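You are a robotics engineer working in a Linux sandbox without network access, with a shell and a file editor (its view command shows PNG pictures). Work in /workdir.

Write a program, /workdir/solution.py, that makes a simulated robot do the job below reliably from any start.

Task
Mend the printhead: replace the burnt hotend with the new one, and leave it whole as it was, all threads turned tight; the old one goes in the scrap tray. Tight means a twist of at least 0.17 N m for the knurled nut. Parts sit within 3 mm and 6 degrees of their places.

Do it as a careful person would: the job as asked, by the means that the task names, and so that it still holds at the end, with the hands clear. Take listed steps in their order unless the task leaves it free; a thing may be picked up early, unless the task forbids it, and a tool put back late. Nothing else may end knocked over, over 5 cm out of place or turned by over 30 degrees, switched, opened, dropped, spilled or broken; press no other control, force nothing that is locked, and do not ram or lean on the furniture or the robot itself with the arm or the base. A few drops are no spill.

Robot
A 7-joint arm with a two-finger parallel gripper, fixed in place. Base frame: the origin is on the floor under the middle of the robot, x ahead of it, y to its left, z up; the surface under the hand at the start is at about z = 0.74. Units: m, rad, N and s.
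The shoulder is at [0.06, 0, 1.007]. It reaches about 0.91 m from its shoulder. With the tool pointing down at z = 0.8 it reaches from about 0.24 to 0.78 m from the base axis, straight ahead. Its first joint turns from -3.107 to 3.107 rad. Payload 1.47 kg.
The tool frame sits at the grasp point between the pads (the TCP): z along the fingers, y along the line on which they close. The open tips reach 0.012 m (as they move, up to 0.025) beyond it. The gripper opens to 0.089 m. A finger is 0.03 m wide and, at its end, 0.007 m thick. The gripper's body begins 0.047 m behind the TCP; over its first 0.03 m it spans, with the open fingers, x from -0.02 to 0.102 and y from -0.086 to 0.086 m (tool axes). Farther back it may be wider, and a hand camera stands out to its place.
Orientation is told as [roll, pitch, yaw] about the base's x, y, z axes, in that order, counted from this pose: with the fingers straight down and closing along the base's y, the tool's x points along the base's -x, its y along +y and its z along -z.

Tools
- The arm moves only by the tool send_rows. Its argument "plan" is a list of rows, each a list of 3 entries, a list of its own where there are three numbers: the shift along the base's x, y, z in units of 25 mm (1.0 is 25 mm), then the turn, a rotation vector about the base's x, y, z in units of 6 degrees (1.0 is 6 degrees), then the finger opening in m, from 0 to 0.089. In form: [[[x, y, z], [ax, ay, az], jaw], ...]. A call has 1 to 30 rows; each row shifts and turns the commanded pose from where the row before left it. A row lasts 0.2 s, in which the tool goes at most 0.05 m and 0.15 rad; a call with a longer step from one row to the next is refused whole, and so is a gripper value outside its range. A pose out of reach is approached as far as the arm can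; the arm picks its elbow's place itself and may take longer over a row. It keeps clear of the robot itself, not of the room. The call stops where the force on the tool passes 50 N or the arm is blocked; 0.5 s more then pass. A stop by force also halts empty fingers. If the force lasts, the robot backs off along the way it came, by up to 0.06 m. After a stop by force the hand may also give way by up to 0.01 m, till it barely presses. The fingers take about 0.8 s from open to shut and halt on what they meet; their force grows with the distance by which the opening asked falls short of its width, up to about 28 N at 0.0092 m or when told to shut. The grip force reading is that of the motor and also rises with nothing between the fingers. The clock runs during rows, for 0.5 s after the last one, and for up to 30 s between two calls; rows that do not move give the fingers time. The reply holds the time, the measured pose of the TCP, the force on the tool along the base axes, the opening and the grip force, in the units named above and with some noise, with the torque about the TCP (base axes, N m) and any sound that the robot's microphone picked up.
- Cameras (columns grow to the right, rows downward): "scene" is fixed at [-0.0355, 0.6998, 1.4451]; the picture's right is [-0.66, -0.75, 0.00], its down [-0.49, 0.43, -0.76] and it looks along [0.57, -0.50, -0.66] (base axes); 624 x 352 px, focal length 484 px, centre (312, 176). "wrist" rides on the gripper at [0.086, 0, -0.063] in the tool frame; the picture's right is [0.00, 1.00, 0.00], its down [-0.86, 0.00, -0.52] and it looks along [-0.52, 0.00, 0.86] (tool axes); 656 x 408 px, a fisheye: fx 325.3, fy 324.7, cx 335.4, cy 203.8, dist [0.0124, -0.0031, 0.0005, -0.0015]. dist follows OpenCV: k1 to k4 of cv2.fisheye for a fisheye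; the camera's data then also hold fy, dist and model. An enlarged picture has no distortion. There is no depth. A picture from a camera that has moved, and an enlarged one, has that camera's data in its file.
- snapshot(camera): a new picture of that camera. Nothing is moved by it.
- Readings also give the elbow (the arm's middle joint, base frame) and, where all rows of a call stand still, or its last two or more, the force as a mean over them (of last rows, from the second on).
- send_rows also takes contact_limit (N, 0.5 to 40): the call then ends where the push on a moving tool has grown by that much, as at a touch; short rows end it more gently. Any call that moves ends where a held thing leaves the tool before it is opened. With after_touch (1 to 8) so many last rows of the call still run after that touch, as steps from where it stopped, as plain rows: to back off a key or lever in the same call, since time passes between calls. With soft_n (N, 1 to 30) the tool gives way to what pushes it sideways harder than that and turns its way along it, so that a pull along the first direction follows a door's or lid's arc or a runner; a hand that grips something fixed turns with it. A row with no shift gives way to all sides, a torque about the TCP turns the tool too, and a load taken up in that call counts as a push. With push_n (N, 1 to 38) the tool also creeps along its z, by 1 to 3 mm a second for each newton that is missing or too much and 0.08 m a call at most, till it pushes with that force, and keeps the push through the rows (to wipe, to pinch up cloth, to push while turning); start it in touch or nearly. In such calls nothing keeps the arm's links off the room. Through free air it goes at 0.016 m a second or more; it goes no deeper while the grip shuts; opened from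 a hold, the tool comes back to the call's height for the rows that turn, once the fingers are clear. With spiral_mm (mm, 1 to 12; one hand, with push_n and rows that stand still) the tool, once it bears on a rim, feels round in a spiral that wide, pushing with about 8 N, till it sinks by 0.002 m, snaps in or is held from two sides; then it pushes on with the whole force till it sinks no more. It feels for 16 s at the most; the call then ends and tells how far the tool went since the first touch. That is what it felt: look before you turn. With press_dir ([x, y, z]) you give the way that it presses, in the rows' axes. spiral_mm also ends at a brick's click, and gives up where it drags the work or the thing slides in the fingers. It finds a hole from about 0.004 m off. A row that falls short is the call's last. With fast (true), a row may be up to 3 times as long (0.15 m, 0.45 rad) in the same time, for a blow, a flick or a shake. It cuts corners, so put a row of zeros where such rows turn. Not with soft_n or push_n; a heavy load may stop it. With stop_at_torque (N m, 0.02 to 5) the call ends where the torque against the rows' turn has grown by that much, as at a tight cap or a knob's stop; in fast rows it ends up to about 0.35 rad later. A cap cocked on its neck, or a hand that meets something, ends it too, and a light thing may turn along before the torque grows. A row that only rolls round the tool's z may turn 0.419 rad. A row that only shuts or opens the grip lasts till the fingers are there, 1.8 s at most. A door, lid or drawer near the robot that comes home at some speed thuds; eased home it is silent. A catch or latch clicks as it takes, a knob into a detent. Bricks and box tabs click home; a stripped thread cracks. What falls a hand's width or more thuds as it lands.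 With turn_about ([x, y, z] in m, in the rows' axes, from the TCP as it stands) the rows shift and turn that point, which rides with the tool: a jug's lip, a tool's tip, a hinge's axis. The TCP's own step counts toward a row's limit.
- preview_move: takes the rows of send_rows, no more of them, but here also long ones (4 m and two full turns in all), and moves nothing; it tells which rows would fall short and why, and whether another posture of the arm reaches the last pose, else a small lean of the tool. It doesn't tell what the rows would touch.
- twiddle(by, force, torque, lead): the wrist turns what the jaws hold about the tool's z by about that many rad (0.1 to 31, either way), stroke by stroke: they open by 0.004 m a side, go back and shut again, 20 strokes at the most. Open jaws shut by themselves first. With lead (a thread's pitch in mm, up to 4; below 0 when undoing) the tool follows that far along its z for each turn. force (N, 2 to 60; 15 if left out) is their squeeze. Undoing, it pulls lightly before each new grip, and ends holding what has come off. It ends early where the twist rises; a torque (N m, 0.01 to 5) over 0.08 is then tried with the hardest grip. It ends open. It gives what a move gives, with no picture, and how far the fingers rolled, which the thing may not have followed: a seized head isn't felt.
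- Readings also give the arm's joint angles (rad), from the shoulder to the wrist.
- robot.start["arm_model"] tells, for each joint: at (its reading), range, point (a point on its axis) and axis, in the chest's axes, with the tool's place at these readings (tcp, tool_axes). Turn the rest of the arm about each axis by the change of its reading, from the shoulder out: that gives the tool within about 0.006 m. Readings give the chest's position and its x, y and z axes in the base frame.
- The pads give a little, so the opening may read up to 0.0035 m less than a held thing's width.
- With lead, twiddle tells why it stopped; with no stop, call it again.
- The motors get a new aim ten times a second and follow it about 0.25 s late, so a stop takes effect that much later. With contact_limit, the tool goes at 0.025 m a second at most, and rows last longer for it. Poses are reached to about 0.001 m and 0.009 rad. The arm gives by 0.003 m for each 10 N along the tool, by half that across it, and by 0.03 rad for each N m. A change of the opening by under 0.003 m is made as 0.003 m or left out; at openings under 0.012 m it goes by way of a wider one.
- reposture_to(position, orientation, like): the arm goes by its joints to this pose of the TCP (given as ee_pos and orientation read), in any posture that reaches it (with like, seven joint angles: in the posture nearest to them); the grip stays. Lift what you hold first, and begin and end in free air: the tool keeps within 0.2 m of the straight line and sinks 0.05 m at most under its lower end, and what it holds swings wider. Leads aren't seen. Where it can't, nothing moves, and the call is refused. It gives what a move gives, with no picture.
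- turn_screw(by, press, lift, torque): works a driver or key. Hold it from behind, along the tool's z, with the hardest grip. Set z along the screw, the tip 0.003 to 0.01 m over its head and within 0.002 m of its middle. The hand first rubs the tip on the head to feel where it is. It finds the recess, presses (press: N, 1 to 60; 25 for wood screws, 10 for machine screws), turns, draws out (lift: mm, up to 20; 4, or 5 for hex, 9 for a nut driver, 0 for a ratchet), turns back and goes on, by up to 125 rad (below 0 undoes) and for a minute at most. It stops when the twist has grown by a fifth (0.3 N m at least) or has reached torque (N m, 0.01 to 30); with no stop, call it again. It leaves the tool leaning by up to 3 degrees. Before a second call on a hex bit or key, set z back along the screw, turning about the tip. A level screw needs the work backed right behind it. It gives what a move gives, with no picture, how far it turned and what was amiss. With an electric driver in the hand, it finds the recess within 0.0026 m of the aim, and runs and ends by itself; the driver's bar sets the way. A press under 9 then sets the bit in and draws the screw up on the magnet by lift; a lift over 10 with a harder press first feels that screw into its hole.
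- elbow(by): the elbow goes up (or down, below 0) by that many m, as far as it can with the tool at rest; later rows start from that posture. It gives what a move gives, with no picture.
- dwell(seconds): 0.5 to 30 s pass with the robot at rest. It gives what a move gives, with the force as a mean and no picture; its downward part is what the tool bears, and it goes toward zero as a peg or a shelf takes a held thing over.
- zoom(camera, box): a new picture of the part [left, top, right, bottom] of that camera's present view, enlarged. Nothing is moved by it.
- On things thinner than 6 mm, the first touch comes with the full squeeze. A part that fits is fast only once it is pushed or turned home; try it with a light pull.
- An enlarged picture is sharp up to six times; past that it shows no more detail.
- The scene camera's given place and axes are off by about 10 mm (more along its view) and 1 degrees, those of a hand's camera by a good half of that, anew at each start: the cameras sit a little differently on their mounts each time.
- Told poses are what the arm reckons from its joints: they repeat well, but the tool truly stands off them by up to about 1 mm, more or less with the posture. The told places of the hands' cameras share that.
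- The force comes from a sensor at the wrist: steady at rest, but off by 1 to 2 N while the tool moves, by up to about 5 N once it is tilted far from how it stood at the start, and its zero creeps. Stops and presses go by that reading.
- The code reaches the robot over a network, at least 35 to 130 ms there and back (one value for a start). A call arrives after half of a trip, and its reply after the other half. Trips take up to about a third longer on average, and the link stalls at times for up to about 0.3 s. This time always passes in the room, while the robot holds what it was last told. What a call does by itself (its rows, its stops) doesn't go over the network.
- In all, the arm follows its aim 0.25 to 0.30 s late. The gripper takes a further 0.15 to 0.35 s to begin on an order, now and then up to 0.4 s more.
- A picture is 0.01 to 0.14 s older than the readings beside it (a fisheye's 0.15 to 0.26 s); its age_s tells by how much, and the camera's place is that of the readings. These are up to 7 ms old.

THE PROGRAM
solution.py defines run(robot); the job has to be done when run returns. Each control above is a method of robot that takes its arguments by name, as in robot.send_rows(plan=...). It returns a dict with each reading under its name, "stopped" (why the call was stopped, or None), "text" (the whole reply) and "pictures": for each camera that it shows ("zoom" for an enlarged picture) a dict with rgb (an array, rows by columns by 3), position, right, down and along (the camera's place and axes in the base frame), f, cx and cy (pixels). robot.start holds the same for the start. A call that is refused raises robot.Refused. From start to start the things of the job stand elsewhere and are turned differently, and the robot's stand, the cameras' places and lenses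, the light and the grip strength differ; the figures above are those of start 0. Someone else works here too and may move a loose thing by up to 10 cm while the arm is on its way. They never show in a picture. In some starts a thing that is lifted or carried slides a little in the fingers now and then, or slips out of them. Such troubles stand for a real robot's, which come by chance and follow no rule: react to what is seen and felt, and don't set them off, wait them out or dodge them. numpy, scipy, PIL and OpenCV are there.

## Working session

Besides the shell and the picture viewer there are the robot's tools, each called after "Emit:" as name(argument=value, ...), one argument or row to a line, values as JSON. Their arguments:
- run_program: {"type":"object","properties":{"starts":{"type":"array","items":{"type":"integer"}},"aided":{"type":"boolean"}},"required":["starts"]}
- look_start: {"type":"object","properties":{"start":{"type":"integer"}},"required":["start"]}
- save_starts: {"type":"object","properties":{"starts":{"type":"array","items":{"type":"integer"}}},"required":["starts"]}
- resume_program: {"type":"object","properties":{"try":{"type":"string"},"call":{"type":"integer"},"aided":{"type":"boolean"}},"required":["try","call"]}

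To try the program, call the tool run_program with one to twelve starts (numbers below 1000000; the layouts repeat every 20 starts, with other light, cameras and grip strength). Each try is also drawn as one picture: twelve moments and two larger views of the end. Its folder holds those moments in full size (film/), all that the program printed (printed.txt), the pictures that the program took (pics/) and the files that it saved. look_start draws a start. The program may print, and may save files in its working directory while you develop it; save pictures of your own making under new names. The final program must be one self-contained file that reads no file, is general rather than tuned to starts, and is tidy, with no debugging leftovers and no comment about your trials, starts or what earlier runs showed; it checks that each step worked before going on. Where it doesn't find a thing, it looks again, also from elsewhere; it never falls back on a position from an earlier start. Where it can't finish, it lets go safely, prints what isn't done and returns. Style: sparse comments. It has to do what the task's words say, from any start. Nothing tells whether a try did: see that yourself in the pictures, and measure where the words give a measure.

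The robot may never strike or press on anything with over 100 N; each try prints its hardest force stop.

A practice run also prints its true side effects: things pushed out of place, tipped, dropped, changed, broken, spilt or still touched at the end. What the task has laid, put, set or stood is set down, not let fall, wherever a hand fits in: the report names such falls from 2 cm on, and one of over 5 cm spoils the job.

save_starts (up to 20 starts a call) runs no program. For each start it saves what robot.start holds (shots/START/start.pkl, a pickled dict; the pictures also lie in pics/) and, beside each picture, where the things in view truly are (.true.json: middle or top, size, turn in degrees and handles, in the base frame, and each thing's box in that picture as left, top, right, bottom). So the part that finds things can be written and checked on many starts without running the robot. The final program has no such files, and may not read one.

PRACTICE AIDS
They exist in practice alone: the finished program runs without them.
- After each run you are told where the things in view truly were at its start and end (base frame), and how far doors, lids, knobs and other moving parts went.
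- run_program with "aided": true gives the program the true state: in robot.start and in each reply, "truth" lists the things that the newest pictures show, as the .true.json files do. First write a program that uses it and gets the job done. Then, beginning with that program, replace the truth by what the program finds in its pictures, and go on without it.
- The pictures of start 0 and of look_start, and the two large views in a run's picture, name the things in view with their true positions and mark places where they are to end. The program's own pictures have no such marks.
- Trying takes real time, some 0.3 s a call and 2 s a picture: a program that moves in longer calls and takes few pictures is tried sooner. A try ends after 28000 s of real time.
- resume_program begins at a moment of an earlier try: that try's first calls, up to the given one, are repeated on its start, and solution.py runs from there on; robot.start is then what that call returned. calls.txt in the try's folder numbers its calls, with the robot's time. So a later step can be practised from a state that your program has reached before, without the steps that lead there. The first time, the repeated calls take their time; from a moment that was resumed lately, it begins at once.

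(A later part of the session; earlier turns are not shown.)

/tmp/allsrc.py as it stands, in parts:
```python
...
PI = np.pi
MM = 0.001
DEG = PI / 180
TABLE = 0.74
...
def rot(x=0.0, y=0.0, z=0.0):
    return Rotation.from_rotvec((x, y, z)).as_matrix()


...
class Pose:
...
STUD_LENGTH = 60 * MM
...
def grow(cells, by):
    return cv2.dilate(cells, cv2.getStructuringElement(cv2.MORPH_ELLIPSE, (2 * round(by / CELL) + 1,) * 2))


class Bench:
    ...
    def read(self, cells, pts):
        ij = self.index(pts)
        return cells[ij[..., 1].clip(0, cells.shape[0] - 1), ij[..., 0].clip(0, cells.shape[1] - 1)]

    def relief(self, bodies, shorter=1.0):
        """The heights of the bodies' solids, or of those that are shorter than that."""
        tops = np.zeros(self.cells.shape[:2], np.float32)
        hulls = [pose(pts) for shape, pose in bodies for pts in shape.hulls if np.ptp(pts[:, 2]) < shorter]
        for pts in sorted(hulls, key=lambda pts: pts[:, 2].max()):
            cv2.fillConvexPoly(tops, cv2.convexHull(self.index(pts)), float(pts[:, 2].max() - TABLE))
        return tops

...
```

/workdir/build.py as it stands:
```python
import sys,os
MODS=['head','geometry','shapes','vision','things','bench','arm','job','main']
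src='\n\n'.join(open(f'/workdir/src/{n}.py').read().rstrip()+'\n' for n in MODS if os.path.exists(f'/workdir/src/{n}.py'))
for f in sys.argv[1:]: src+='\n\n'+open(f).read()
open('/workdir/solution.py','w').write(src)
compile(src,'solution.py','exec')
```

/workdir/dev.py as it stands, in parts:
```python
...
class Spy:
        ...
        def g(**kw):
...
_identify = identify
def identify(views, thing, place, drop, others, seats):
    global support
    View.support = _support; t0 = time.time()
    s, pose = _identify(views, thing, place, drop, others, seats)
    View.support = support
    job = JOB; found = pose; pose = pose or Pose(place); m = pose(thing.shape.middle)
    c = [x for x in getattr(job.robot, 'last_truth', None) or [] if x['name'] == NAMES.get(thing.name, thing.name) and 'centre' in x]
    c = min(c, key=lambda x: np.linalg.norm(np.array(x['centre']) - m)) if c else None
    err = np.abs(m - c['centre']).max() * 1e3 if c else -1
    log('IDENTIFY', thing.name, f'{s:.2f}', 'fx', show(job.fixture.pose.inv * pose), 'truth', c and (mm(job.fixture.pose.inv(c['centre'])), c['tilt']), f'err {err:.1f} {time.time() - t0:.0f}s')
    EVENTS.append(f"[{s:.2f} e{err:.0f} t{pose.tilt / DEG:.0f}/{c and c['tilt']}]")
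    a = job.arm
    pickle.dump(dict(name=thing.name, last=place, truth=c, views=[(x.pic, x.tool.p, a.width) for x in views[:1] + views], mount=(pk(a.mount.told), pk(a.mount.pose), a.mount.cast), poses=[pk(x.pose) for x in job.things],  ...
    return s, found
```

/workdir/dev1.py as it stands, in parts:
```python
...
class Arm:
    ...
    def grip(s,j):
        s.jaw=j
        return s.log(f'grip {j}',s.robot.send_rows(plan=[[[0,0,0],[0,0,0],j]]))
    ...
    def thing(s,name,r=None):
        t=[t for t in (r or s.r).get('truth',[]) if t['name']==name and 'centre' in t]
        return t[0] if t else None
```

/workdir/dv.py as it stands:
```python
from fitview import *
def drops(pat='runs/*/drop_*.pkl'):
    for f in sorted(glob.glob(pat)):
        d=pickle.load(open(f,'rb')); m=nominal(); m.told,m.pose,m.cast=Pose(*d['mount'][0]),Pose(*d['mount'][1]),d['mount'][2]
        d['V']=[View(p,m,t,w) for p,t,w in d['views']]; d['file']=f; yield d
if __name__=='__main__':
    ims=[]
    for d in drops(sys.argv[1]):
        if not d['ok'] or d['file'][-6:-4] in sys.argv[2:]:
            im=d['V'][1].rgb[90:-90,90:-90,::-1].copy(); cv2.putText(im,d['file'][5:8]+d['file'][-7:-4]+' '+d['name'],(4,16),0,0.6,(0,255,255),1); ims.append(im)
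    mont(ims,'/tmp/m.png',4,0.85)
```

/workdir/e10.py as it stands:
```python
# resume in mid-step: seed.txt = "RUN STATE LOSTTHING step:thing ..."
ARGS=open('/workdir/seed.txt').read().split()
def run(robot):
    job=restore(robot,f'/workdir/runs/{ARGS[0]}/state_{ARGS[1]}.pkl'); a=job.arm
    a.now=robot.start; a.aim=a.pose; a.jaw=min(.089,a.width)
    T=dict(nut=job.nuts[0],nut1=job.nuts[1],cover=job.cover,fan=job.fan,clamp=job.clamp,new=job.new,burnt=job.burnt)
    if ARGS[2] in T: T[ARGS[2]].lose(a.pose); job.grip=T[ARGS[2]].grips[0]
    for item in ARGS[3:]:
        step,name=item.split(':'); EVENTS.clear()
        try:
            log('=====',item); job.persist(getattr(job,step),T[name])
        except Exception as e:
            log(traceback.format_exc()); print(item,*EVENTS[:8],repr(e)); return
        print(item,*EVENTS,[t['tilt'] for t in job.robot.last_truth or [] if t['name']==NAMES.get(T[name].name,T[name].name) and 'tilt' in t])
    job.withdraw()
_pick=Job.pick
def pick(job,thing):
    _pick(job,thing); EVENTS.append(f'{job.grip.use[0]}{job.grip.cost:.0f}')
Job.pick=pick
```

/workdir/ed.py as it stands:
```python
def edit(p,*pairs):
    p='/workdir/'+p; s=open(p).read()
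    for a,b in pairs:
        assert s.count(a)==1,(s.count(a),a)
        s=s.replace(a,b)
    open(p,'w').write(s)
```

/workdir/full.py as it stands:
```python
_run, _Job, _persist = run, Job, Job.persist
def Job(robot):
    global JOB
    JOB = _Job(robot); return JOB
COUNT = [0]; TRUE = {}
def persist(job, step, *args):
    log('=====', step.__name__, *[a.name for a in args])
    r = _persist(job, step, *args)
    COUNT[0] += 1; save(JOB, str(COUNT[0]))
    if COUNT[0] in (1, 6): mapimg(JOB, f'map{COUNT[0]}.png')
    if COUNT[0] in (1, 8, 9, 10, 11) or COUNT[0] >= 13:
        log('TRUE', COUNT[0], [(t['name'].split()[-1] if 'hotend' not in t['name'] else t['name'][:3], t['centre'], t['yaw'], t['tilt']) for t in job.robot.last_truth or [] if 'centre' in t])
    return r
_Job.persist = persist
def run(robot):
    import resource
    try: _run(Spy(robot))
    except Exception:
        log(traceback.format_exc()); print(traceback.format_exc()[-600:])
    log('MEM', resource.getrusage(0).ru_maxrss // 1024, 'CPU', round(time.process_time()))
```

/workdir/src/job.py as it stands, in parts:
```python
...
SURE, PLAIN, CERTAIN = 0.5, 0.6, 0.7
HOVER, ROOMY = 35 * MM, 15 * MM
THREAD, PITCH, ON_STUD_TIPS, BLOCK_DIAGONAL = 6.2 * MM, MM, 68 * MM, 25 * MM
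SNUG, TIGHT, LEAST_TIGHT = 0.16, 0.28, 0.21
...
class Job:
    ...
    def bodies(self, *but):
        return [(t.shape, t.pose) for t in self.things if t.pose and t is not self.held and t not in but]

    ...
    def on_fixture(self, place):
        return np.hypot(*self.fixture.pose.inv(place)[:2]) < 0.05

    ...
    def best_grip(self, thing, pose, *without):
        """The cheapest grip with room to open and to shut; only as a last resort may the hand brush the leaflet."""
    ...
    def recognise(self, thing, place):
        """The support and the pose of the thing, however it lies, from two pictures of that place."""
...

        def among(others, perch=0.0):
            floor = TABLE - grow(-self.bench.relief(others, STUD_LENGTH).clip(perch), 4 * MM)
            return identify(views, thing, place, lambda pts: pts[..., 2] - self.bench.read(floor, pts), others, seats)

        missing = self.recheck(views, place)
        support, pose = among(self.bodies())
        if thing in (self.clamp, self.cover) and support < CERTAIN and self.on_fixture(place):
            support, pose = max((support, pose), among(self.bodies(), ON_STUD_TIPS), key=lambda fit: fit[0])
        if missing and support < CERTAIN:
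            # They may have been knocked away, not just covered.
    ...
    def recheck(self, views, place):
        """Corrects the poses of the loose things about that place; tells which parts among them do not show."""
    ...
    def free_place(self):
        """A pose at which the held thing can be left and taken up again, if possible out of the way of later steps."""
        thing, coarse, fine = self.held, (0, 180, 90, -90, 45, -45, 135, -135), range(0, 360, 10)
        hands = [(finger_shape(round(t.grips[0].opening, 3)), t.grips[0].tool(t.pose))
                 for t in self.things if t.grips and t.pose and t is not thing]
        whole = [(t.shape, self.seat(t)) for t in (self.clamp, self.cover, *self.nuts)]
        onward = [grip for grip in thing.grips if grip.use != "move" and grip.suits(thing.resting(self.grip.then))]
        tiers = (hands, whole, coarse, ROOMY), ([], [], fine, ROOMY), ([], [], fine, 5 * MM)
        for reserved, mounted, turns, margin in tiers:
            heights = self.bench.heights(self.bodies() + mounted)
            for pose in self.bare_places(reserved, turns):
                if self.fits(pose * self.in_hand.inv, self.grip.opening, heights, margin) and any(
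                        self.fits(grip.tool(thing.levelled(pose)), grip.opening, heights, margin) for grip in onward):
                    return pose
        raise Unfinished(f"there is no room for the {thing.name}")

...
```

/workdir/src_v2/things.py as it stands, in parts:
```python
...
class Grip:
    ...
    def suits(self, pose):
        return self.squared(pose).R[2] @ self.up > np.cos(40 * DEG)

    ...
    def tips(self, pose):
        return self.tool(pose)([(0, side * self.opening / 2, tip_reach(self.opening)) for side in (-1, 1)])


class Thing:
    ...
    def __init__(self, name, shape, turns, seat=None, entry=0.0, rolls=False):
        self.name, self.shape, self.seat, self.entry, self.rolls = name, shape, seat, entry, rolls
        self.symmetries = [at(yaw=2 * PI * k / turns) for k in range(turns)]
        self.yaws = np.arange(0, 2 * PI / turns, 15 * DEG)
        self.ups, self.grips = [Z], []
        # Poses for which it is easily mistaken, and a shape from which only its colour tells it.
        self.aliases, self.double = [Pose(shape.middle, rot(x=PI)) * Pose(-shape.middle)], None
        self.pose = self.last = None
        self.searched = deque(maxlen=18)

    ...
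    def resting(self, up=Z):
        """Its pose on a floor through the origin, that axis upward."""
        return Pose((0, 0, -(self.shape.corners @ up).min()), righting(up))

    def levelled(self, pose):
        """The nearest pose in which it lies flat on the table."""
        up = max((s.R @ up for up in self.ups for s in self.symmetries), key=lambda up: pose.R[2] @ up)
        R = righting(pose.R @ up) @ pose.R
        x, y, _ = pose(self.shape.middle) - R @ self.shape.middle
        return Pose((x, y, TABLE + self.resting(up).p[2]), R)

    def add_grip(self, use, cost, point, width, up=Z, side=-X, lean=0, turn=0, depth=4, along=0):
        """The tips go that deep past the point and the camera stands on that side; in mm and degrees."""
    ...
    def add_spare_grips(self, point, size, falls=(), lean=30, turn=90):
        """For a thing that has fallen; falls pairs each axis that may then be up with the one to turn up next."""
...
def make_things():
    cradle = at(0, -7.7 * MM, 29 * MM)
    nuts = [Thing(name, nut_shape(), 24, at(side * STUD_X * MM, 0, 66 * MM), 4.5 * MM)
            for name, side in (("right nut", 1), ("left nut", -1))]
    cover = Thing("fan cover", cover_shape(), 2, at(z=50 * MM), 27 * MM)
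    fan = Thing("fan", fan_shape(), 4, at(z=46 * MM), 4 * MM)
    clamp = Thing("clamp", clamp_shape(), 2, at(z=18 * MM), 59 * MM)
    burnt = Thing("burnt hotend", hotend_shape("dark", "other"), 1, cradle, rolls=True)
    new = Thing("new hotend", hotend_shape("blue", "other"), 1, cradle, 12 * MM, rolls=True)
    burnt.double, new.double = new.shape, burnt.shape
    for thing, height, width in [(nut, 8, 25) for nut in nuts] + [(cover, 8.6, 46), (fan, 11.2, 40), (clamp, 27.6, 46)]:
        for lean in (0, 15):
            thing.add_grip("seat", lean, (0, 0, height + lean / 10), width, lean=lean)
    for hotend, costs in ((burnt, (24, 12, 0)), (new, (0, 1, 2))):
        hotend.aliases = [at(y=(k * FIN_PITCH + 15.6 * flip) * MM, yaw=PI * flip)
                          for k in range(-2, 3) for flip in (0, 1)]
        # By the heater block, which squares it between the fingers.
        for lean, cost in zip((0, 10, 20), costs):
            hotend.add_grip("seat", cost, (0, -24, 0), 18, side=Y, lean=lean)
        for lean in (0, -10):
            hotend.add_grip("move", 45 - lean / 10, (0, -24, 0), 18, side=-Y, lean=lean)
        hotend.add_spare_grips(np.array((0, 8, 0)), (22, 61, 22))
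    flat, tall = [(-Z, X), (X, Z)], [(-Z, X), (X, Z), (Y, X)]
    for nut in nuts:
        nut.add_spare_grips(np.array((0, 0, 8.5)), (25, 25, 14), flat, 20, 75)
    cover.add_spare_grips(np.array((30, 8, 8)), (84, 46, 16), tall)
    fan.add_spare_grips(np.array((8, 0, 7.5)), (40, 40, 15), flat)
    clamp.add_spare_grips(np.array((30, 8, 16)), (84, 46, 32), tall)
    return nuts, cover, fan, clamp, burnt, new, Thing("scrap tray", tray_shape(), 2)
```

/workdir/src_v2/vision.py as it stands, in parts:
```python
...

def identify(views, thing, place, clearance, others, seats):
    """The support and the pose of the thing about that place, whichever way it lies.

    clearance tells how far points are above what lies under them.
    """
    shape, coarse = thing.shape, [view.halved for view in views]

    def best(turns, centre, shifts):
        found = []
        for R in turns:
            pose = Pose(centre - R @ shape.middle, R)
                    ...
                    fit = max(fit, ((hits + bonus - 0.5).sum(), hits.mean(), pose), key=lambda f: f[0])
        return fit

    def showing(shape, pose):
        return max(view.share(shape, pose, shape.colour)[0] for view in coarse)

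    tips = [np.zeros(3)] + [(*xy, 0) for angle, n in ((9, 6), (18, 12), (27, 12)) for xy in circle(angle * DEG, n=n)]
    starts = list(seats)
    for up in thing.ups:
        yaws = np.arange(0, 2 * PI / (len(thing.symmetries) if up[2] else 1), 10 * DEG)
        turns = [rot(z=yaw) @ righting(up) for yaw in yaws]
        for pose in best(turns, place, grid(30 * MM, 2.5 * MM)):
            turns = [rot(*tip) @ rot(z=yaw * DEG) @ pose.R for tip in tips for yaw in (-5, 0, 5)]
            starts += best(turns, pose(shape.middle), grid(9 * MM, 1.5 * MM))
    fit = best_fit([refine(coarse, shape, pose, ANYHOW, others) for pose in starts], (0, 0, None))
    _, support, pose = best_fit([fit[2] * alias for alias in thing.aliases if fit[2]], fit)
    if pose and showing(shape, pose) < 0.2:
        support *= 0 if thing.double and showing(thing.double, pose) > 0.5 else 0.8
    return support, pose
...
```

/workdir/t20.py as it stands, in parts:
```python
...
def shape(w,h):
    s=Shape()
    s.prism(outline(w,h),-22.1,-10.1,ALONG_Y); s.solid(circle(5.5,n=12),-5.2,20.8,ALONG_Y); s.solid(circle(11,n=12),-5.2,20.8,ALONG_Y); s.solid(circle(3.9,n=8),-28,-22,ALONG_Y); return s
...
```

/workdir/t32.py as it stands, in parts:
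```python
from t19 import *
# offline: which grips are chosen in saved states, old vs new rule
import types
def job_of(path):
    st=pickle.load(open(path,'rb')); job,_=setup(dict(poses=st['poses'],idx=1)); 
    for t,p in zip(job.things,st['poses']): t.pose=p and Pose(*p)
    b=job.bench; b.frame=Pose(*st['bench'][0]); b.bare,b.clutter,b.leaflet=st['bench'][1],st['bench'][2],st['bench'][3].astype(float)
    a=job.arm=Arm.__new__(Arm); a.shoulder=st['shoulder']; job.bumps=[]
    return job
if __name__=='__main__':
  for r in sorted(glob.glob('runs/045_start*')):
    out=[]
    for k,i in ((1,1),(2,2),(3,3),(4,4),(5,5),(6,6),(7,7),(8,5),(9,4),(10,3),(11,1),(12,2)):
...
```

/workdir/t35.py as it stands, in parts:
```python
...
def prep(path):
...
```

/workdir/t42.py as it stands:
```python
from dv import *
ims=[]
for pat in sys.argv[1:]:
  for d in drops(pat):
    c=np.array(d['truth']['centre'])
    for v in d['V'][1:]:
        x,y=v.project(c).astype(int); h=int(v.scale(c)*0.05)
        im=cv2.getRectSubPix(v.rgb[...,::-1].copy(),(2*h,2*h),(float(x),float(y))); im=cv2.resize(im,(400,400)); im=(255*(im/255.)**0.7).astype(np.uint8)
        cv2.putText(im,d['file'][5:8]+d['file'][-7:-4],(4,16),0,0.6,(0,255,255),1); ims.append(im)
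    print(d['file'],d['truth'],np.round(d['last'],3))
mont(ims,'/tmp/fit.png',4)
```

```bash
cd /workdir && python3 - <<'EOF'
from ed import edit
edit('src/things.py',
('''        self.ups, self.grips = [Z], []
''','''        self.ups, self.grips = [Z], []
        # The height at which it may get caught on the fixture, and the axes that may then be up.
        self.perch = None
'''),
('''    clamp.add_spare_grips(np.array((30, 8, 16)), (84, 46, 32), tall)
''','''    clamp.add_spare_grips(np.array((30, 8, 16)), (84, 46, 32), tall)
    # The bars may land on the tips of the studs, the fan on a corner in the clamp's hole.
    corner, edge = (X + Y) / np.sqrt(2), (X - Y) / np.sqrt(2)
    corners = [rot(*edge * tip * DEG) @ corner for tip in (0, 25, -25)]
    cover.perch, clamp.perch, fan.perch = (68 * MM, cover.ups), (68 * MM, clamp.ups), (38 * MM, corners)
    for up, side, along, depth in product(corners, (edge, -edge), (0, -7, 7), (10, 7, 4)):
        fan.add_grip("move", 110 + abs(along) - 3 * depth, np.array((16.5, 16.5, 7.5)), 15, up, side, 0, 0, depth, along)
'''))
edit('src/vision.py',
('''def identify(views, thing, place, clearance, others, seats):
    """The support and the pose of the thing about that place, whichever way it lies.
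''','''def identify(views, thing, place, clearance, ups, others, seats):
    """The support and the pose of the thing about that place, with any of those axes roughly upward.
'''),
('''    for up in thing.ups:
        yaws = np.arange(0, 2 * PI / (len(thing.symmetries) if up[2] else 1), 10 * DEG)
''','''    for up in ups:
        yaws = np.arange(0, 2 * PI / (len(thing.symmetries) if abs(up[2]) == 1 else 1), 10 * DEG)
'''))
edit('src/job.py',
('''THREAD, PITCH, ON_STUD_TIPS, BLOCK_DIAGONAL = 6.2 * MM, MM, 68 * MM, 25 * MM''','''THREAD, PITCH, BLOCK_DIAGONAL = 6.2 * MM, MM, 25 * MM'''),
('''        def among(others, perch=0.0):
            floor = TABLE - grow(-self.bench.relief(others, STUD_LENGTH).clip(perch), 4 * MM)
            return identify(views, thing, place, lambda pts: pts[..., 2] - self.bench.read(floor, pts), others, seats)

        missing = self.recheck(views, place)
        support, pose = among(self.bodies())
        if thing in (self.clamp, self.cover) and support < CERTAIN and self.on_fixture(place):
            support, pose = max((support, pose), among(self.bodies(), ON_STUD_TIPS), key=lambda fit: fit[0])
''','''        def among(others, height=None, ups=thing.ups):
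            floor = TABLE - grow(-self.bench.relief(others, STUD_LENGTH).clip(height or 0, height), 4 * MM)
            return identify(views, thing, place, lambda p: p[..., 2] - self.bench.read(floor, p), ups, others, seats)

        missing = self.recheck(views, place)
        support, pose = among(self.bodies())
        if thing.perch and support < CERTAIN and self.on_fixture(place):
            support, pose = max((support, pose), among(self.bodies(), *thing.perch), key=lambda fit: fit[0])
'''),
('''        onward = [grip for grip in thing.grips if grip.use != "move" and grip.suits(thing.resting(self.grip.then))]
''','''        rest = thing.levelled(thing.resting(self.grip.then))
        onward = [grip for grip in thing.grips if grip.use != "move" and grip.suits(rest)]
'''))
edit('dev.py',('def identify(views, thing, place, drop, others, seats):','def identify(views, thing, place, drop, ups, others, seats):'),('_identify(views, thing, place, drop, others, seats)','_identify(views, thing, place, drop, ups, others, seats)'))
EOF
cat > t43.py <<'EOF'
from t35 import *
def one(f):
    d=next(drops(f)); run=os.path.dirname(f)
    if d['name']!='fan' or np.linalg.norm((np.array(d['last'])-d['truth']['centre'])[:2])>0.045: return
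    job=prep(run+'/state_3.pkl'); t=job.fan
    for x,p in zip(job.things,d['poses']): x.pose=p and Pose(*p)
    V=d['V'][1:]; place=np.array(d['last']); t0=time.time()
    job.travel=lambda *a:None; it=iter(V); job.look=lambda *a:next(it); job.lookout=lambda *a:None; job.bench.update=lambda *a:None; t.last=job.fixture.pose; t.pose=None
    s,p=job.recognise(t,place); g=p and job.best_grip(t,p); out=f"{f[5:]} {s:.2f} {p and ((p(t.shape.middle)-d['truth']['centre'])*1e3).round(1)} {p and p.tilt/DEG:.0f} {time.time()-t0:.0f}s" if p else f'{f} none'
    if g:
        tool=g.tool(p); out+=f" grip {g.use} {g.cost:.0f} up {g.up.round(2)} lean {np.arccos(-tool.R[2,2])/DEG:.0f} tips {((g.tips(p)[:,2]-TABLE)*1e3).round()}"
        job.held,job.grip,job.in_hand=t,g,g.pose.inv
        try: out+=f" place {job.free_place().p.round(3)}"
        except Unfinished: out+=' NOROOM'
    return out
import os
if __name__=='__main__':
    with multiprocessing.Pool(2) as P:
        for l in P.map(one,sorted(f for p in sys.argv[1:] for f in glob.glob(p)),1):
            if l: print(l)
EOF
python3 build.py dev.py full.py; head -12 vt.py; time python3 t43.py 'runs/069_start154/drop_[01]*.pkl' 'runs/051_start123/drop_[01]*.pkl'
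```

```text
import pickle,sys,os,json,glob,time
MODS=['head','geometry','shapes','vision','things','bench','arm','job']
src=''.join(open(f'/workdir/src/{n}.py').read()+'\n\n' for n in MODS if os.path.exists(f'/workdir/src/{n}.py'))
open('/tmp/allsrc.py','w').write(src)
exec(compile(src,'/tmp/allsrc.py','exec'))
from mont import mont
np.set_printoptions(precision=4,suppress=True,linewidth=200)
ax=np.array([-0.5171,0,0.8559]); ax/=np.linalg.norm(ax)
M0=np.array([[0,1,0],np.cross(ax,[0,1,0]),ax]).T
def nominal(): return Mount(dict(position=[0.086,0,-0.063],right=M0[:,0],down=M0[:,1],along=M0[:,2]),Pose())
def load(path,mount=None):
    mount=mount or nominal(); d=pickle.load(open(path,'rb')); out={}
051_start123/drop_06.pkl 0.89 [ 0.1 -0.2 -0.8] 65 16s grip move 100 up [ 0.64 -0.64  0.42] lean 0 tips [79. 79.] place [0.066 0.487 0.764]
051_start123/drop_07.pkl 0.85 [-0.1  0.2 -0.2] 65 18s grip move 100 up [ 0.64 -0.64  0.42] lean 0 tips [80. 80.] place [0.066 0.487 0.764]
051_start123/drop_09.pkl 0.87 [-0.1  0.  -1.1] 65 19s grip move 100 up [ 0.64 -0.64  0.42] lean 0 tips [79. 79.] place [0.066 0.487 0.764]
051_start123/drop_10.pkl 0.82 [ 0.3 -0.3 -0.6] 65 18s grip move 100 up [ 0.64 -0.64  0.42] lean 0 tips [79. 79.] place [0.066 0.487 0.764]
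runs/069_start154/drop_00.pkl none
069_start154/drop_02.pkl 0.83 [-0.5  0.3 -1. ] 116 16s grip move 98 up [ 0.64  0.64 -0.42] lean 5 tips [78. 79.] place [0.365 0.274 0.77 ]
069_start154/drop_03.pkl 0.83 [-0.   0.1 -1.7] 116 20s grip move 98 up [ 0.64  0.64 -0.42] lean 6 tips [78. 78.] place [0.365 0.274 0.77 ]
runs/069_start154/drop_08.pkl none
runs/069_start154/drop_11.pkl none
069_start154/drop_12.pkl 0.61 [-19.3  57.5 -45.8] 89 9s grip move 65 up [-1.  0.  0.] lean 1 tips [21. 21.] place [0.365 0.274 0.76 ]
069_start154/drop_13.pkl 0.71 [ 2.7  0.8 -0.9] 64 16s grip move 101 up [-0.64 -0.64  0.42] lean 12 tips [78. 79.] place [0.341 0.266 0.764]
real	1m40.712s
user	2m48.432s
sys	0m4.423s
```

```bash
cd /workdir && grep -B1 "DROP fan" runs/069_start154/log.txt | cut -c1-60; grep -A2 "DROP fan" runs/069_start154/log.txt | cut -c1-60;  grep -n -E "DROP|saved" runs/051_start123/log.txt | cut -c1-60; grep -A1 "DROP fan row 9" runs/051_start123/log.txt | cut -c1-60; echo "069_start154 4 fan take_off:fan take_off:clamp" > seed.txt; python3 build.py dev.py e10.py
```

```text
  277  {'n': 4, 'd': [0.0, 0.0, 33.5]} t393.9 [0.4652,0.2702
DROP fan row 3 [-0.2, 0.1, 85.6]
DROP fan row 3 [-0.2, 0.1, 85.6]
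  278  {'n': 24, 'd': [19.0, -108.7, -55.0]} t395.9 [0.4703,
!! Setback the fan slipped out of the fingers
47:== saved 1 call 16
167:== saved 2 call 134
281:== saved 3 call 247
297:DROP fan cover row 12 [0.3, 0.7, 85.2]
327:== saved 4 call 292
348:== saved 5 call 312
370:== saved 6 call 333
391:DROP burnt hotend row 4 [-0.7, -7.4, 35.5]
473:== saved 7 call 435
523:== saved 8 call 481
550:== saved 9 call 504
566:DROP fan row 9 [162.9, -35.2, 10.2]
DROP fan row 9 [162.9, -35.2, 10.2]
  518  {'n': 13, 'd': [-91.4, 140.1, 75.5]} t845.1 [0.1721,0
```

Emit:
resume_program(
  try="069_start154",
  call=278,
  aided=true,
)

```text
start 154: the program ran to its end; ended at 1442 s after 336 calls; force stops 0; side effects: none; picture: runs/070_start154/film.png
truly, at the start (base frame, m): new hotend middle [0.374, 0.16, 0.751], turned -177.0 degrees; purple clamp middle [0.465, 0.27, 0.774], turned -90.0 degrees; black fan middle [0.465, 0.27, 0.793], turned -90.0 degrees; grey fan cover middle [0.465, 0.27, 0.798], turned -90.0 degrees; knurled nut middle [0.465, 0.303, 0.813], turned -90.0 degrees; knurled nut middle [0.465, 0.237, 0.813], turned -90.0 degrees; burnt hotend middle [0.458, 0.27, 0.769], turned -90.0 degrees; scrap tray top [0.409, 0.51, 0.744], turned -98.0 degrees
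truly, at the end (base frame, m): new hotend middle [0.374, 0.16, 0.751], turned -177.0 degrees; purple clamp middle [0.527, 0.45, 0.756], turned -90.0 degrees; black fan middle [0.484, 0.161, 0.747], turned -91.0 degrees; grey fan cover middle [0.428, 0.082, 0.748], turned -90.0 degrees; knurled nut middle [0.35, 0.355, 0.747], turned -137.0 degrees; knurled nut middle [0.462, 0.37, 0.747], turned -128.0 degrees; burnt hotend middle [0.458, 0.269, 0.769], turned -88.0 degrees; scrap tray top [0.409, 0.51, 0.744], turned -98.0 degrees; scrap tray middle [0.409, 0.51, 0.753], turned -98.0 degrees; leaflet middle [0.672, 0.211, 0.873], turned -89.0 degrees; orange filament spool middle [0.395, 0.8, 0.816], turned -85.0 degrees
take_off:fan [0.00 e34 t0/116] [0.00 e34 t0/116] [0.46 e189 t180/116] [0.00 e7 t0/116] [0.83 e1 t116/116] the fan was not gripped well [0.00 e7 t0/125] [0.00 e7 t0/125] [0.51 e4 t165/125] [0.00 e29 t0/125] [0.46 e194 t180/125] [0.00 e33 t0/125] [0.53 e19 t51/125] [0.00 e33 t0/125] [0.55 e54 t101/125] [0.00 e275 t0/125] [0.00 e167 t0/125] [0.00 e287 t0/125] [0.00 e41 t0/125] [0.00 e75 t0/125] [0.00 e39 t0/125] [0.51 e22 t119/125] [0.54 e38 t93/125] the fan was not found [0.51 e64 t92/125] [0.00 e169 t0/125] [0.51 e64 t90/125] [0.53 e47 t116/125] [0.50 e172 t87/125] [0.00 e259 t0/125] [0.56 e249 t96/125] [0.00 e7 t0/125] [0.00 e7 t0/125] [0.51 e156 t112/125] [0.43 e53 t90/125] [0.56 e194 t178/125] [0.51 e4 t169/125] [0.00 e29 t0/125] the fan was not found [0.53 e178 t108/125] [0.00 e169 t0/125] [0.00 e33 t0/125] [0.52 e19 t51/125] [0.51 e194 t180/125] [0.00 e285 t0/125] [0.00 e277 t0/125] [0.00 e167 t0/125] [0.51 e224 t96/125] [0.00 e41 t0/125] [0.54 e58 t74/125] [0.69 e196 t173/125] [0.00 e189 t0/125] the fan was not found [0.00 e171 t0/0] [0.50 e166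 t180/0] [0.92 e0 t0/0] s0 [0]
take_off:clamp s0 [0]
```

```bash
cd /workdir && echo "051_start123 9 fan mount:fan mount:cover" > seed.txt
```

```text
(no output)
```

Emit:
resume_program(
  try="051_start123",
  call=518,
  aided=true,
)

```text
start 123: the program ran to its end; ended at 1052 s after 104 calls; force stops 0; side effects: none; picture: runs/071_start123/film.png
truly, at the start (base frame, m): new hotend middle [0.13, 0.449, 0.751], turned -119.0 degrees; purple clamp middle [0.173, 0.555, 0.774], turned -45.0 degrees; black fan middle [0.173, 0.555, 0.793], turned -45.0 degrees; grey fan cover middle [0.173, 0.555, 0.798], turned -45.0 degrees; knurled nut middle [0.15, 0.578, 0.813], turned -45.0 degrees; knurled nut middle [0.196, 0.532, 0.813], turned -45.0 degrees; burnt hotend middle [0.168, 0.55, 0.769], turned -45.0 degrees; scrap tray top [-0.003, 0.741, 0.744], turned -31.0 degrees; leaflet middle [0.368, 0.624, 0.873], turned -51.0 degrees
truly, at the end (base frame, m): new hotend middle [0.167, 0.55, 0.769], turned -47.0 degrees; purple clamp middle [0.173, 0.556, 0.774], turned -45.0 degrees; black fan middle [0.172, 0.555, 0.793], turned -45.0 degrees; grey fan cover middle [0.173, 0.556, 0.798], turned -45.0 degrees; knurled nut middle [0.213, 0.442, 0.747], turned -82.0 degrees; knurled nut middle [0.104, 0.628, 0.747], turned -82.0 degrees; burnt hotend middle [-0.004, 0.741, 0.755], turned -136.0 degrees; scrap tray top [-0.003, 0.741, 0.744], turned -31.0 degrees; leaflet middle [0.368, 0.624, 0.873], turned -51.0 degrees; scrap tray middle [-0.003, 0.741, 0.753], turned -31.0 degrees
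mount:fan [0.61 e9 t105/64] [0.91 e1 t65/64] m98 [0.95 e0 t0/0] s0 [0]
mount:cover [0.92 e1 t0/0] s0 [0]
```

```bash
cd /workdir && grep -B12 -A3 "not gripped well" runs/070_start154/log.txt | cut -c1-200; echo; grep -A16 "IDENTIFY fan 0.91" runs/071_start123/log.txt | cut -c1-150; grep -A12 "IDENTIFY fan 0.69" runs/070_start154/log.txt | cut -c1-200 | head -5; grep -B25 "IDENTIFY fan 0.00.*, 0) err 171" runs/070_start154/log.txt | cut -c1-200 | grep -v fit#; python3 t42.py 'runs/070_start154/drop_0[567].pkl' | cut -c1-250
```

```text
  283  {'n': 12, 'd': [0.0, 0.0, 0.0]} t453.9 [0.4716,0.2872,0.9038] [-0.004,0.0,-0.321] [0.0,-0.3,-0.1] 0.0884 0.1 -0.01 j3,7 0.618 -2.101 
IDENTIFY fan 0.00 fx [-18.0, 6.0, 54.0] yaw 90.2 tilt 0.0 truth ([-14.3, -1.0, 63.0], 116) err 7.1 8s
IDENTIFY fan 0.83 fx [-7.7, -0.7, 64.7] yaw -42.1 tilt 115.5 truth ([-14.3, -1.0, 63.0], 116) err 1.5 10s
  285  {'n': 21, 'd': [-17.2, 5.4, -24.8]} t475.8 [0.4541,0.2932,0.8793] [0.005,0.098,-2.937] [-0.1,-0.3,0.0] 0.0256 0.1 0.0 j3,7 0.379 0.553 
  286  {'contact_limit': 8, 'n': 2, 'd': [0.0, 0.0, -1.3]} t476.8 [0.4544,0.2934,0.8772] [0.007,0.098,-2.936] [-0.1,-0.5,0.0] 0.0256 0.0 0.0 j3,7 0.379 0.555 
    fit#287 fan support 0.81 [464.1, 277.7, 804.9] yaw -42.4 tilt 115.6 fx [-8.0, -0.9, 64.9] yaw 47.9 tilt 115.6
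  288  {'n': 1, 'd': [0.4, 0.3, -8.0]} t478.1 [0.454,0.2934,0.8696] [0.007,0.096,-2.936] [-0.4,-0.2,0.1] 0.0256 0.1 0.0 j3,7 0.375 0.564 
  289  {'contact_limit': 6, 'n': 7, 'd': [2.6, 0.2, -26.9]} t480.1 [0.457,0.2935,0.8426] [0.007,0.096,-2.936] [-0.5,0.0,0.0] 0.0256 0.1 -0.01 j3,7 0.361 0.592 
    fit#290 fan support 0.85 [464.5, 277.4, 805.2] yaw -41.7 tilt 115.6 fx [-7.7, -0.5, 65.2] yaw 48.5 tilt 115.6
  291  {'n': 1, 'd': [0.0, 0.0, 0.0]} t481.6 [0.4572,0.293,0.8426] [0.007,0.098,-2.937] [0.2,-1.6,1.4] 0.0184 27.3 -0.03 j3,7 0.36 0.595 
  292  {'n': 1, 'd': [0.0, 0.0, 0.0]} t482.8 [0.4569,0.2934,0.8427] [0.007,0.098,-2.937] [-0.4,-0.4,0.4] 0.026 0.1 -0.01 j3,7 0.361 0.595 
  293  {'n': 4, 'd': [-3.4, -0.7, 34.8]} t484.2 [0.4529,0.293,0.8777] [0.007,0.099,-2.929] [-0.3,-0.2,0.0] 0.026 0.1 -0.02 j3,7 0.377 0.548 
!! Setback the fan was not gripped well
  294  {'n': 1, 'd': [0.0, 0.0, 5.5]} t485.0 [0.4535,0.2931,0.8826] [0.007,0.099,-2.929] [0.0,-0.3,-0.1] 0.026 0.1 -0.01 j3,7 0.379 0.545 
  295  {'n': 16, 'd': [9.5, -8.9, 76.7]} t488.8 [0.4629,0.2835,0.9596] [-0.002,0.002,-1.017] [-0.1,0.0,-0.3] 0.0884 0.1 -0.02 j3,7 0.464 -1.477 
  297  {'n': 6, 'd': [2.0, 11.6, -41.6]} t490.7 [0.4642,0.295,0.918] [-0.006,0.0,-1.703] [-0.1,-0.1,-0.1] 0.0884 0.0 -0.01 j3,7 0.426 -0.75 

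IDENTIFY fan 0.91 fx [21.7, -2.3, 59.3] yaw -46.6 tilt 65.0 truth ([14.9, -2.2, 63.0], 64) err 0.6 11s
  513  {'n': 4, 'd': [15.8, -19.1, -16.5]} t877.9 [0.1886,0.5357,0.8878] [0.0,-0.002,0.766] [-0.8,0.8,0.0] 0.0264 0.0 0.0 j3,7 0.503 -2.424 
  514  {'contact_limit': 8, 'n': 2, 'd': [0.0, 0.0, -8.2]} t879.1 [0.1888,0.5359,0.8793] [0.0,0.0,0.766] [-0.9,0.8,0.0] 0.0264 0.1 0.0 j3,7 0.499 -2.4
    fit#515 fan support 0.91 [187.0, 538.2, 798.9] yaw -91.4 tilt 64.9 fx [21.8, -2.1, 58.9] yaw -46.6 tilt 64.9
  516  {'n': 1, 'd': [0.2, -0.1, -8.0]} t880.4 [0.1888,0.536,0.872] [0.0,-0.002,0.766] [-0.7,0.7,-0.3] 0.0264 0.0 -0.01 j3,7 0.496 -2.414 
  517  {'contact_limit': 6, 'n': 7, 'd': [0.0, -0.0, -27.0]} t882.4 [0.1891,0.5362,0.8444] [0.0,0.0,0.766] [-0.9,0.9,-0.4] 0.0264 0.1 -0.01 j3,7 0.445
    fit#518 fan support 0.87 [186.9, 538.2, 798.5] yaw -91.4 tilt 64.9 fx [21.8, -2.2, 58.5] yaw -46.6 tilt 64.9
  519  {'n': 1, 'd': [-0.3, -0.5, -0.1]} t883.8 [0.1887,0.5353,0.8446] [0.0,0.0,0.766] [-1.1,0.9,-0.2] 0.0264 0.0 -0.01 j3,7 0.447 -2.409 
  520  {'n': 1, 'd': [0.0, 0.2, -0.2]} t884.6 [0.1887,0.5353,0.8447] [0.0,-0.002,0.757] [-0.7,0.9,-0.2] 0.0264 0.1 0.0 j3,7 0.445 -2.402 
  521  {'n': 1, 'd': [0.0, 0.2, -0.3]} t885.5 [0.1887,0.5353,0.8446] [0.0,0.0,0.757] [-0.7,0.9,-0.4] 0.0264 0.1 -0.01 j3,7 0.445 -2.402 
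  522  {'n': 1, 'd': [0.0, 0.1, -0.2]} t886.3 [0.1886,0.5352,0.8437] [0.0,-0.002,0.757] [-0.7,0.9,-0.3] 0.0264 0.0 -0.01 j3,7 0.445 -2.4 
  523  {'n': 1, 'd': [0.1, 0.2, 0.3]} t887.2 [0.1895,0.5363,0.8448] [0.0,-0.002,0.766] [-0.8,0.5,-0.3] 0.0264 0.1 -0.01 j3,7 0.447 -2.409 
  524  {'n': 1, 'd': [0.0, 0.0, 0.0]} t888.7 [0.1889,0.5366,0.8448] [0.002,0.0,0.766] [-2.0,1.8,0.6] 0.0172 28.3 -0.01 j3,7 0.447 -2.41 
  525  {'n': 4, 'd': [0.0, 0.0, 6.0]} t890.1 [0.1888,0.5363,0.85] [0.0,0.0,0.766] [-0.6,0.7,-0.3] 0.0168 28.2 -0.01 j3,7 0.45 -2.41 
  526  {'n': 3, 'd': [0.0, 0.0, 27.1]} t891.5 [0.1891,0.536,0.8779] [0.002,-0.002,0.766] [-0.7,1.0,-0.4] 0.0168 28.2 -0.01 j3,7 0.469 -2.428 
  527  {'n': 30, 'd': [75.7, -90.9, -37.7]} t898.3 [0.264,0.446,0.8398] [-0.006,-0.002,2.951] [-1.1,0.6,-0.1] 0.0168 27.8 -0.01 j3,7 -0.108 1.3 
  528  {'n': 11, 'd': [25.2, -30.3, 0.0]} t901.2 [0.2889,0.4162,0.8399] [-0.007,0.002,1.583] [-1.0,0.7,-0.4] 0.0168 27.4 -0.01 j3,7 -0.262 2.581 
IDENTIFY fan 0.69 fx [176.2, 53.6, 12.0] yaw 2.6 tilt 172.5 truth ([-19.3, 0.9, 61.0], 125) err 196.4 10s
  524  {'n': 30, 'd': [-168.8, 403.2, 0.0]} t1291.7 [0.3613,0.4626,0.8801] [-0.009,-0.007,-1.32] [0.2,-0.8,-0.2] 0.0884 0.0 -0.03 j3,7 0.223 -0.763 
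  525  {'n': 2, 'd': [-5.6, 13.4, 0.0]} t1292.7 [0.3559,0.4764,0.8806] [-0.009,-0.007,-1.337] [0.0,-0.5,-0.3] 0.0884 0.1 -0.04 j3,7 0.225 -0.721 
  527  {'n': 12, 'd': [-0.1, 1.7, -0.5]} t1295.7 [0.3563,0.4777,0.8798] [0.005,0.007,0.065] [0.4,-0.7,0.1] 0.0884 0.0 -0.04 j3,7 0.426 -2.061 
    fit#528 scrap tray support 0.38 [406.5, 510.5, 740.0] yaw 84.5 tilt 0.0 fx [-240.6, -59.4, 0.0] yaw 174.7 tilt 0.0
IDENTIFY fan 0.54 fx [-84.4, -5.7, 23.4] yaw 171.2 tilt 74.4 truth ([-19.3, 0.9, 61.0], 125) err 57.9 9s
  516  {'n': 1, 'd': [0.0, 0.0, 9.3]} t1261.9 [0.4844,0.3638,0.8897] [0.002,-0.004,-0.229] [-0.1,0.0,0.0] 0.0884 0.1 -0.02 j3,7 0.283 -2.119 
  517  {'n': 15, 'd': [-119.9, 26.5, 120.7]} t1265.5 [0.3642,0.3906,1.0107] [0.005,0.005,-2.101] [0.0,-0.5,0.0] 0.0884 0.0 -0.03 j3,7 0.236 -0.117 
  519  {'n': 26, 'd': [166.0, -329.2, -125.5]} t1271.5 [0.5296,0.0606,0.8853] [-0.005,-0.003,-2.148] [0.1,-0.2,0.0] 0.0884 0.1 -0.03 j3,7 -0.138 -0.883 
  520  {'contact_limit': 8, 'n': 2, 'd': [0.0, 0.0, -5.2]} t1272.5 [0.5298,0.0606,0.8804] [-0.005,-0.003,-2.147] [0.1,-0.7,-0.3] 0.0884 0.0 -0.03 j3,7 -0.138 -0.883 
  522  {'n': 12, 'd': [0.0, 0.0, 0.0]} t1275.6 [0.5296,0.0604,0.8803] [-0.005,-0.003,-0.752] [0.1,-0.4,0.0] 0.0884 0.1 -0.04 j3,7 -0.038 -2.258 
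IDENTIFY fan 0.69 fx [176.2, 53.6, 12.0] yaw 2.6 tilt 172.5 truth ([-19.3, 0.9, 61.0], 125) err 196.4 10s
  524  {'n': 30, 'd': [-168.8, 403.2, 0.0]} t1291.7 [0.3613,0.4626,0.8801] [-0.009,-0.007,-1.32] [0.2,-0.8,-0.2] 0.0884 0.0 -0.03 j3,7 0.223 -0.763 
  525  {'n': 2, 'd': [-5.6, 13.4, 0.0]} t1292.7 [0.3559,0.4764,0.8806] [-0.009,-0.007,-1.337] [0.0,-0.5,-0.3] 0.0884 0.1 -0.04 j3,7 0.225 -0.721 
  527  {'n': 12, 'd': [-0.1, 1.7, -0.5]} t1295.7 [0.3563,0.4777,0.8798] [0.005,0.007,0.065] [0.4,-0.7,0.1] 0.0884 0.0 -0.04 j3,7 0.426 -2.061 
IDENTIFY fan 0.00 fx [-208.0, -110.0, 8.0] yaw 90.2 tilt 0.0 truth ([-19.3, 0.9, 61.0], 125) err 189.1 9s
  529  {'n': 29, 'd': [157.3, -380.2, -74.4]} t1311.0 [0.5124,0.0973,0.804] [0.101,-0.087,-1.571] [-0.3,-0.2,-0.1] 0.0504 0.1 -0.03 j3,7 -0.023 -1.159 
  530  {'contact_limit': 8, 'n': 2, 'd': [0.0, 0.0, -2.8]} t1312.0 [0.5126,0.0975,0.8014] [0.101,-0.089,-1.569] [0.1,0.0,-0.5] 0.0504 0.2 -0.03 j3,7 -0.023 -1.157 
!! Setback the fan was not found
  532  {'n': 14, 'd': [0.0, 0.0, 134.6]} t1315.8 [0.5121,0.0978,0.9364] [0.103,-0.088,-1.569] [-0.2,0.1,-0.1] 0.0504 0.1 -0.04 j3,7 0.0 -1.237 
  533  {'n': 4, 'd': [6.0, -4.9, 24.0]} t1317.2 [0.5186,0.0923,0.9598] [-0.005,0.004,-1.393] [0.2,-0.2,-0.2] 0.0884 0.1 -0.04 j3,7 -0.035 -1.553 
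  535  {'n': 6, 'd': [-62.3, -2.9, -48.0]} t1319.3 [0.4564,0.0893,0.9119] [-0.005,0.0,-2.077] [0.0,0.0,0.0] 0.0884 0.2 -0.03 j3,7 0.002 -0.848 
  536  {'contact_limit': 8, 'n': 5, 'd': [0.0, 0.0, -32.0]} t1321.3 [0.4563,0.0891,0.8794] [-0.007,0.0,-2.075] [0.3,-0.4,-0.2] 0.0884 0.1 -0.04 j3,7 0.002 -0.85 
  538  {'n': 12, 'd': [0.0, 0.0, 0.0]} t1324.4 [0.4559,0.0898,0.8795] [-0.005,0.002,-0.677] [0.2,-0.1,-0.2] 0.0884 0.1 -0.04 j3,7 -0.051 -2.234 
IDENTIFY fan 0.00 fx [180.0, -8.0, 8.0] yaw 90.2 tilt 0.0 truth ([8.6, 18.0, 57.0], 0) err 171.3 9s
runs/070_start154/drop_05.pkl {'name': 'black fan', 'centre': [0.466, 0.289, 0.801], 'size': [0.04, 0.04, 0.015], 'yaw': 154.0, 'tilt': 125, 'foot_top_z': [0.773, 0.828]} [0.465 0.296 0.798]
runs/070_start154/drop_06.pkl {'name': 'black fan', 'centre': [0.466, 0.289, 0.801], 'size': [0.04, 0.04, 0.015], 'yaw': 154.0, 'tilt': 125, 'foot_top_z': [0.773, 0.828]} [0.465 0.296 0.798]
runs/070_start154/drop_07.pkl {'name': 'black fan', 'centre': [0.466, 0.289, 0.801], 'size': [0.04, 0.04, 0.015], 'yaw': 154.0, 'tilt': 125, 'foot_top_z': [0.773, 0.828]} [0.465 0.26  0.794]
```

View /tmp/fit.png

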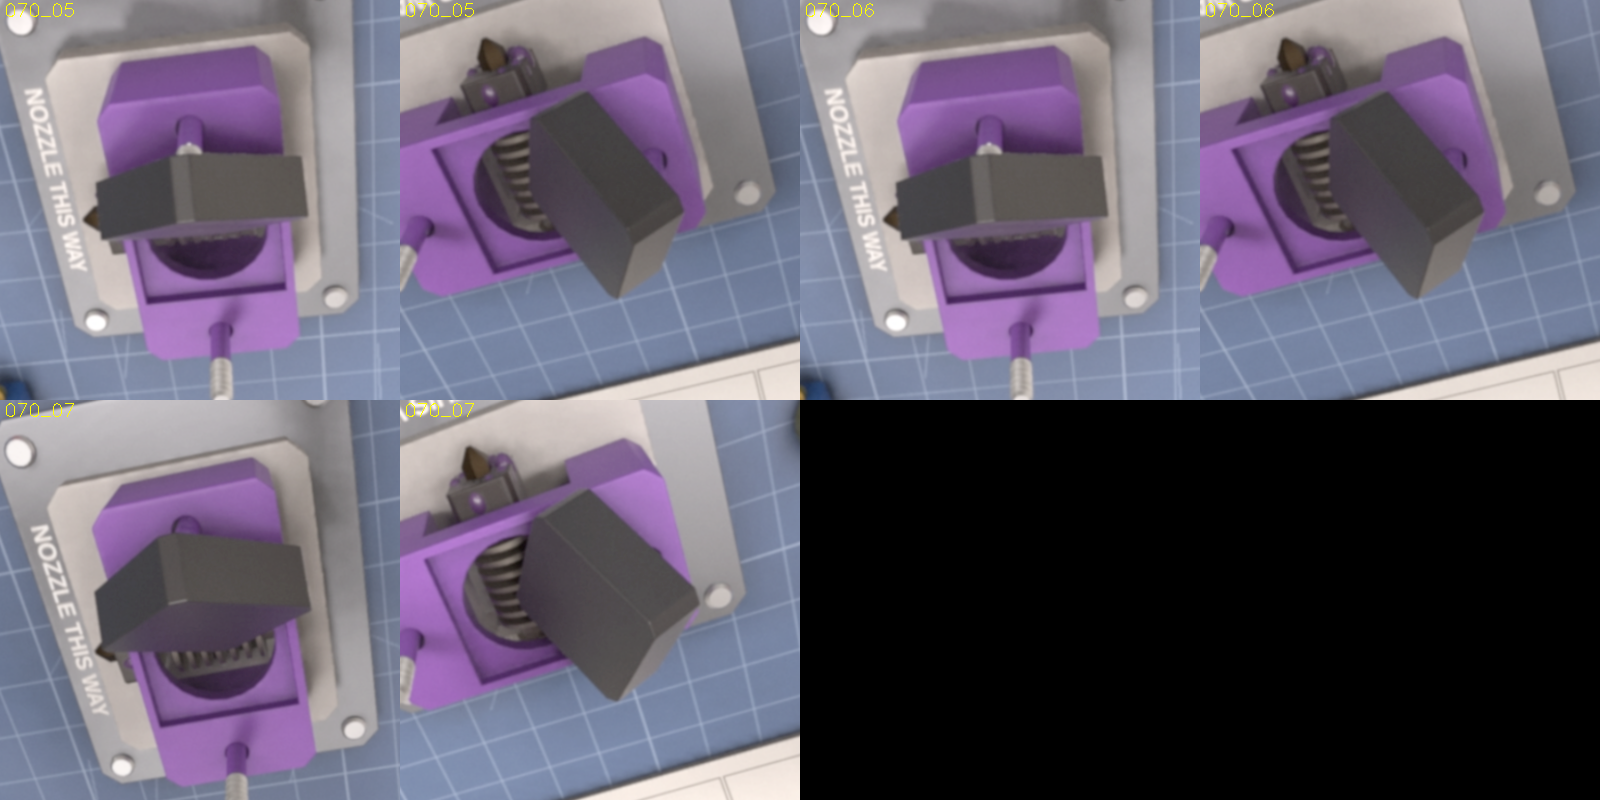

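```bash
cd /workdir && cat > t44.py <<'EOF'
from t35 import *
f='runs/070_start154/drop_05.pkl'; d=next(drops(f)); job=prep('runs/069_start154/state_4.pkl'); t=job.fan; t.pose=None
V=d['V'][1:]; place=np.array(d['last']); others=job.bodies(); c=np.array(d['truth']['centre'])
corner, edge = (X + Y) / np.sqrt(2), (X - Y) / np.sqrt(2)
for h,tips in ((38,(0,25,-25)),(36,(0,25,-25)),(38,(0,30,-30)),(38,(15,-15,35,-35)),(36,(15,-15,35,-35))):
    ups=[rot(*edge*tip*DEG)@corner for tip in tips]
    s,p=identify(V,t,place,lambda q:q[...,2]-TABLE-h*MM,ups,others,[])
    print(h,tips,round(s,2),p and ((p(t.shape.middle)-c)*1e3).round(1),p and round(p.tilt/DEG),p and (p(t.shape.outside)[:,2].min()-TABLE)*1e3)
EOF
python3 t44.py; sed -n '/def hits/,/^def best_shift/p' src/vision.py
```

```text
38 (0, 25, -25) 0 None None None
36 (0, 25, -25) 0.87 [-0.1 -0.2 -0.8] 125 34.67543991242683
38 (0, 30, -30) 0.87 [-0.1 -0.2 -0.8] 125 34.67319224667753
38 (15, -15, 35, -35) 0.87 [-0.1 -0.2 -0.7] 125 34.70192814665452
36 (15, -15, 35, -35) 0.87 [-0.1 -0.2 -0.7] 125 34.710099502027305
    def hits(self, shape, pose, others=()):
        """Which of the expected edge points the picture shows."""
        m = self.match(shape, pose, others, 4.0)
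        near = max(1.3, 0.35 * MM * self.scale(pose.p))
        return (np.abs(m[2]) < near) & (m[3] > 0.25) if m else np.zeros(1, bool)

    def support(self, shape, pose, others=()):
        return self.hits(shape, pose, others).mean()

    def edge_score(self, shape, pose, shifts, others=()):
        """How well the edges fit under each of the shifts."""
        local, _, normals = self.visible_edges(shape, pose, others)
        if len(local) < 20:
            return np.zeros(len(shifts))
        thin = slice(None, None, max(1, len(local) // 200))
        bins = np.round(np.arctan2(normals[thin, 1], normals[thin, 0]) / PI * BINS).astype(int) % BINS
        return self.sample(self.oriented, self.project(pose(local[thin]) + shifts[:, None]), bins).mean(1) / 255

    def share(self, shape, pose, colour, shifts=UNMOVED):
        return self.sample(self.colours[colour], self.project(pose(shape.spots[colour]) + shifts[:, None])).mean(1)

    def colour_score(self, shape, pose, shifts=UNMOVED):
        """How well the colours fit under each of the shifts; the first colour counts most."""
        score, floor = 1.0, 0.1
        for colour in shape.spots:
            score, floor = score * (floor + (1 - floor) * self.share(shape, pose, colour, shifts)), 0.3
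        return score


# Fitting

def jacobian(pixels, normals, count):
    base = pixels(np.zeros(count))
    return np.stack([((pixels(d) - base) * normals).sum(1) / 1e-5 for d in np.eye(count) * 1e-5], 1)


def solve(rows, reach, prior, drift):
    """A robust step for the parameters, which a prior of that spread draws back from their drift."""
    J, offsets, clear = (np.concatenate(c) for c in zip(*rows))
    step = np.zeros(len(prior))
    for k in range(5):
        miss = (offsets - J @ step) / (reach * (1.5 if k == 0 else 0.6))
        w = 0.2 * clear / (1 + miss ** 2) ** 2 / max(1.0, reach / 2) ** 2
        step = np.linalg.solve(J.T @ (J * w[:, None]) + np.diag(prior ** -2.0),
                               J.T @ (w * offsets) - drift / prior ** 2)
    return step


def refine(views, shape, pose, spread, others=(), axes=np.eye(3)):
    """Fits the pose to the edges; spread is the prior for three shifts and three turns in those axes."""
    basis, drift = np.kron(np.eye(2), axes), np.zeros(6)
    for k in range(7):
        reach, rows = max(2.0, 1.2 * MM * views[0].scale(pose.p) * 0.7 ** k), []
        for view in views:
            m = view.match(shape, pose, others, reach)
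            if m:
                rows.append((jacobian(lambda d: view.project(pose.moved(basis @ d)(m[0])), m[1], 6), m[2], m[3]))
        if not rows:
            break
        step = solve(rows, reach, np.array(spread), drift)
        pose, drift = pose.moved(basis @ step), drift + step
    return pose


def slide(views, shape, pose, others):
    """Fits the pose without changing its height or tilt."""
    return pose.moved(pose.to(refine(views, shape, pose, LYING, others)) * (1, 1, 0, 0, 0, 1))


def best_shift(view, shape, poses, shifts, others=()):
```

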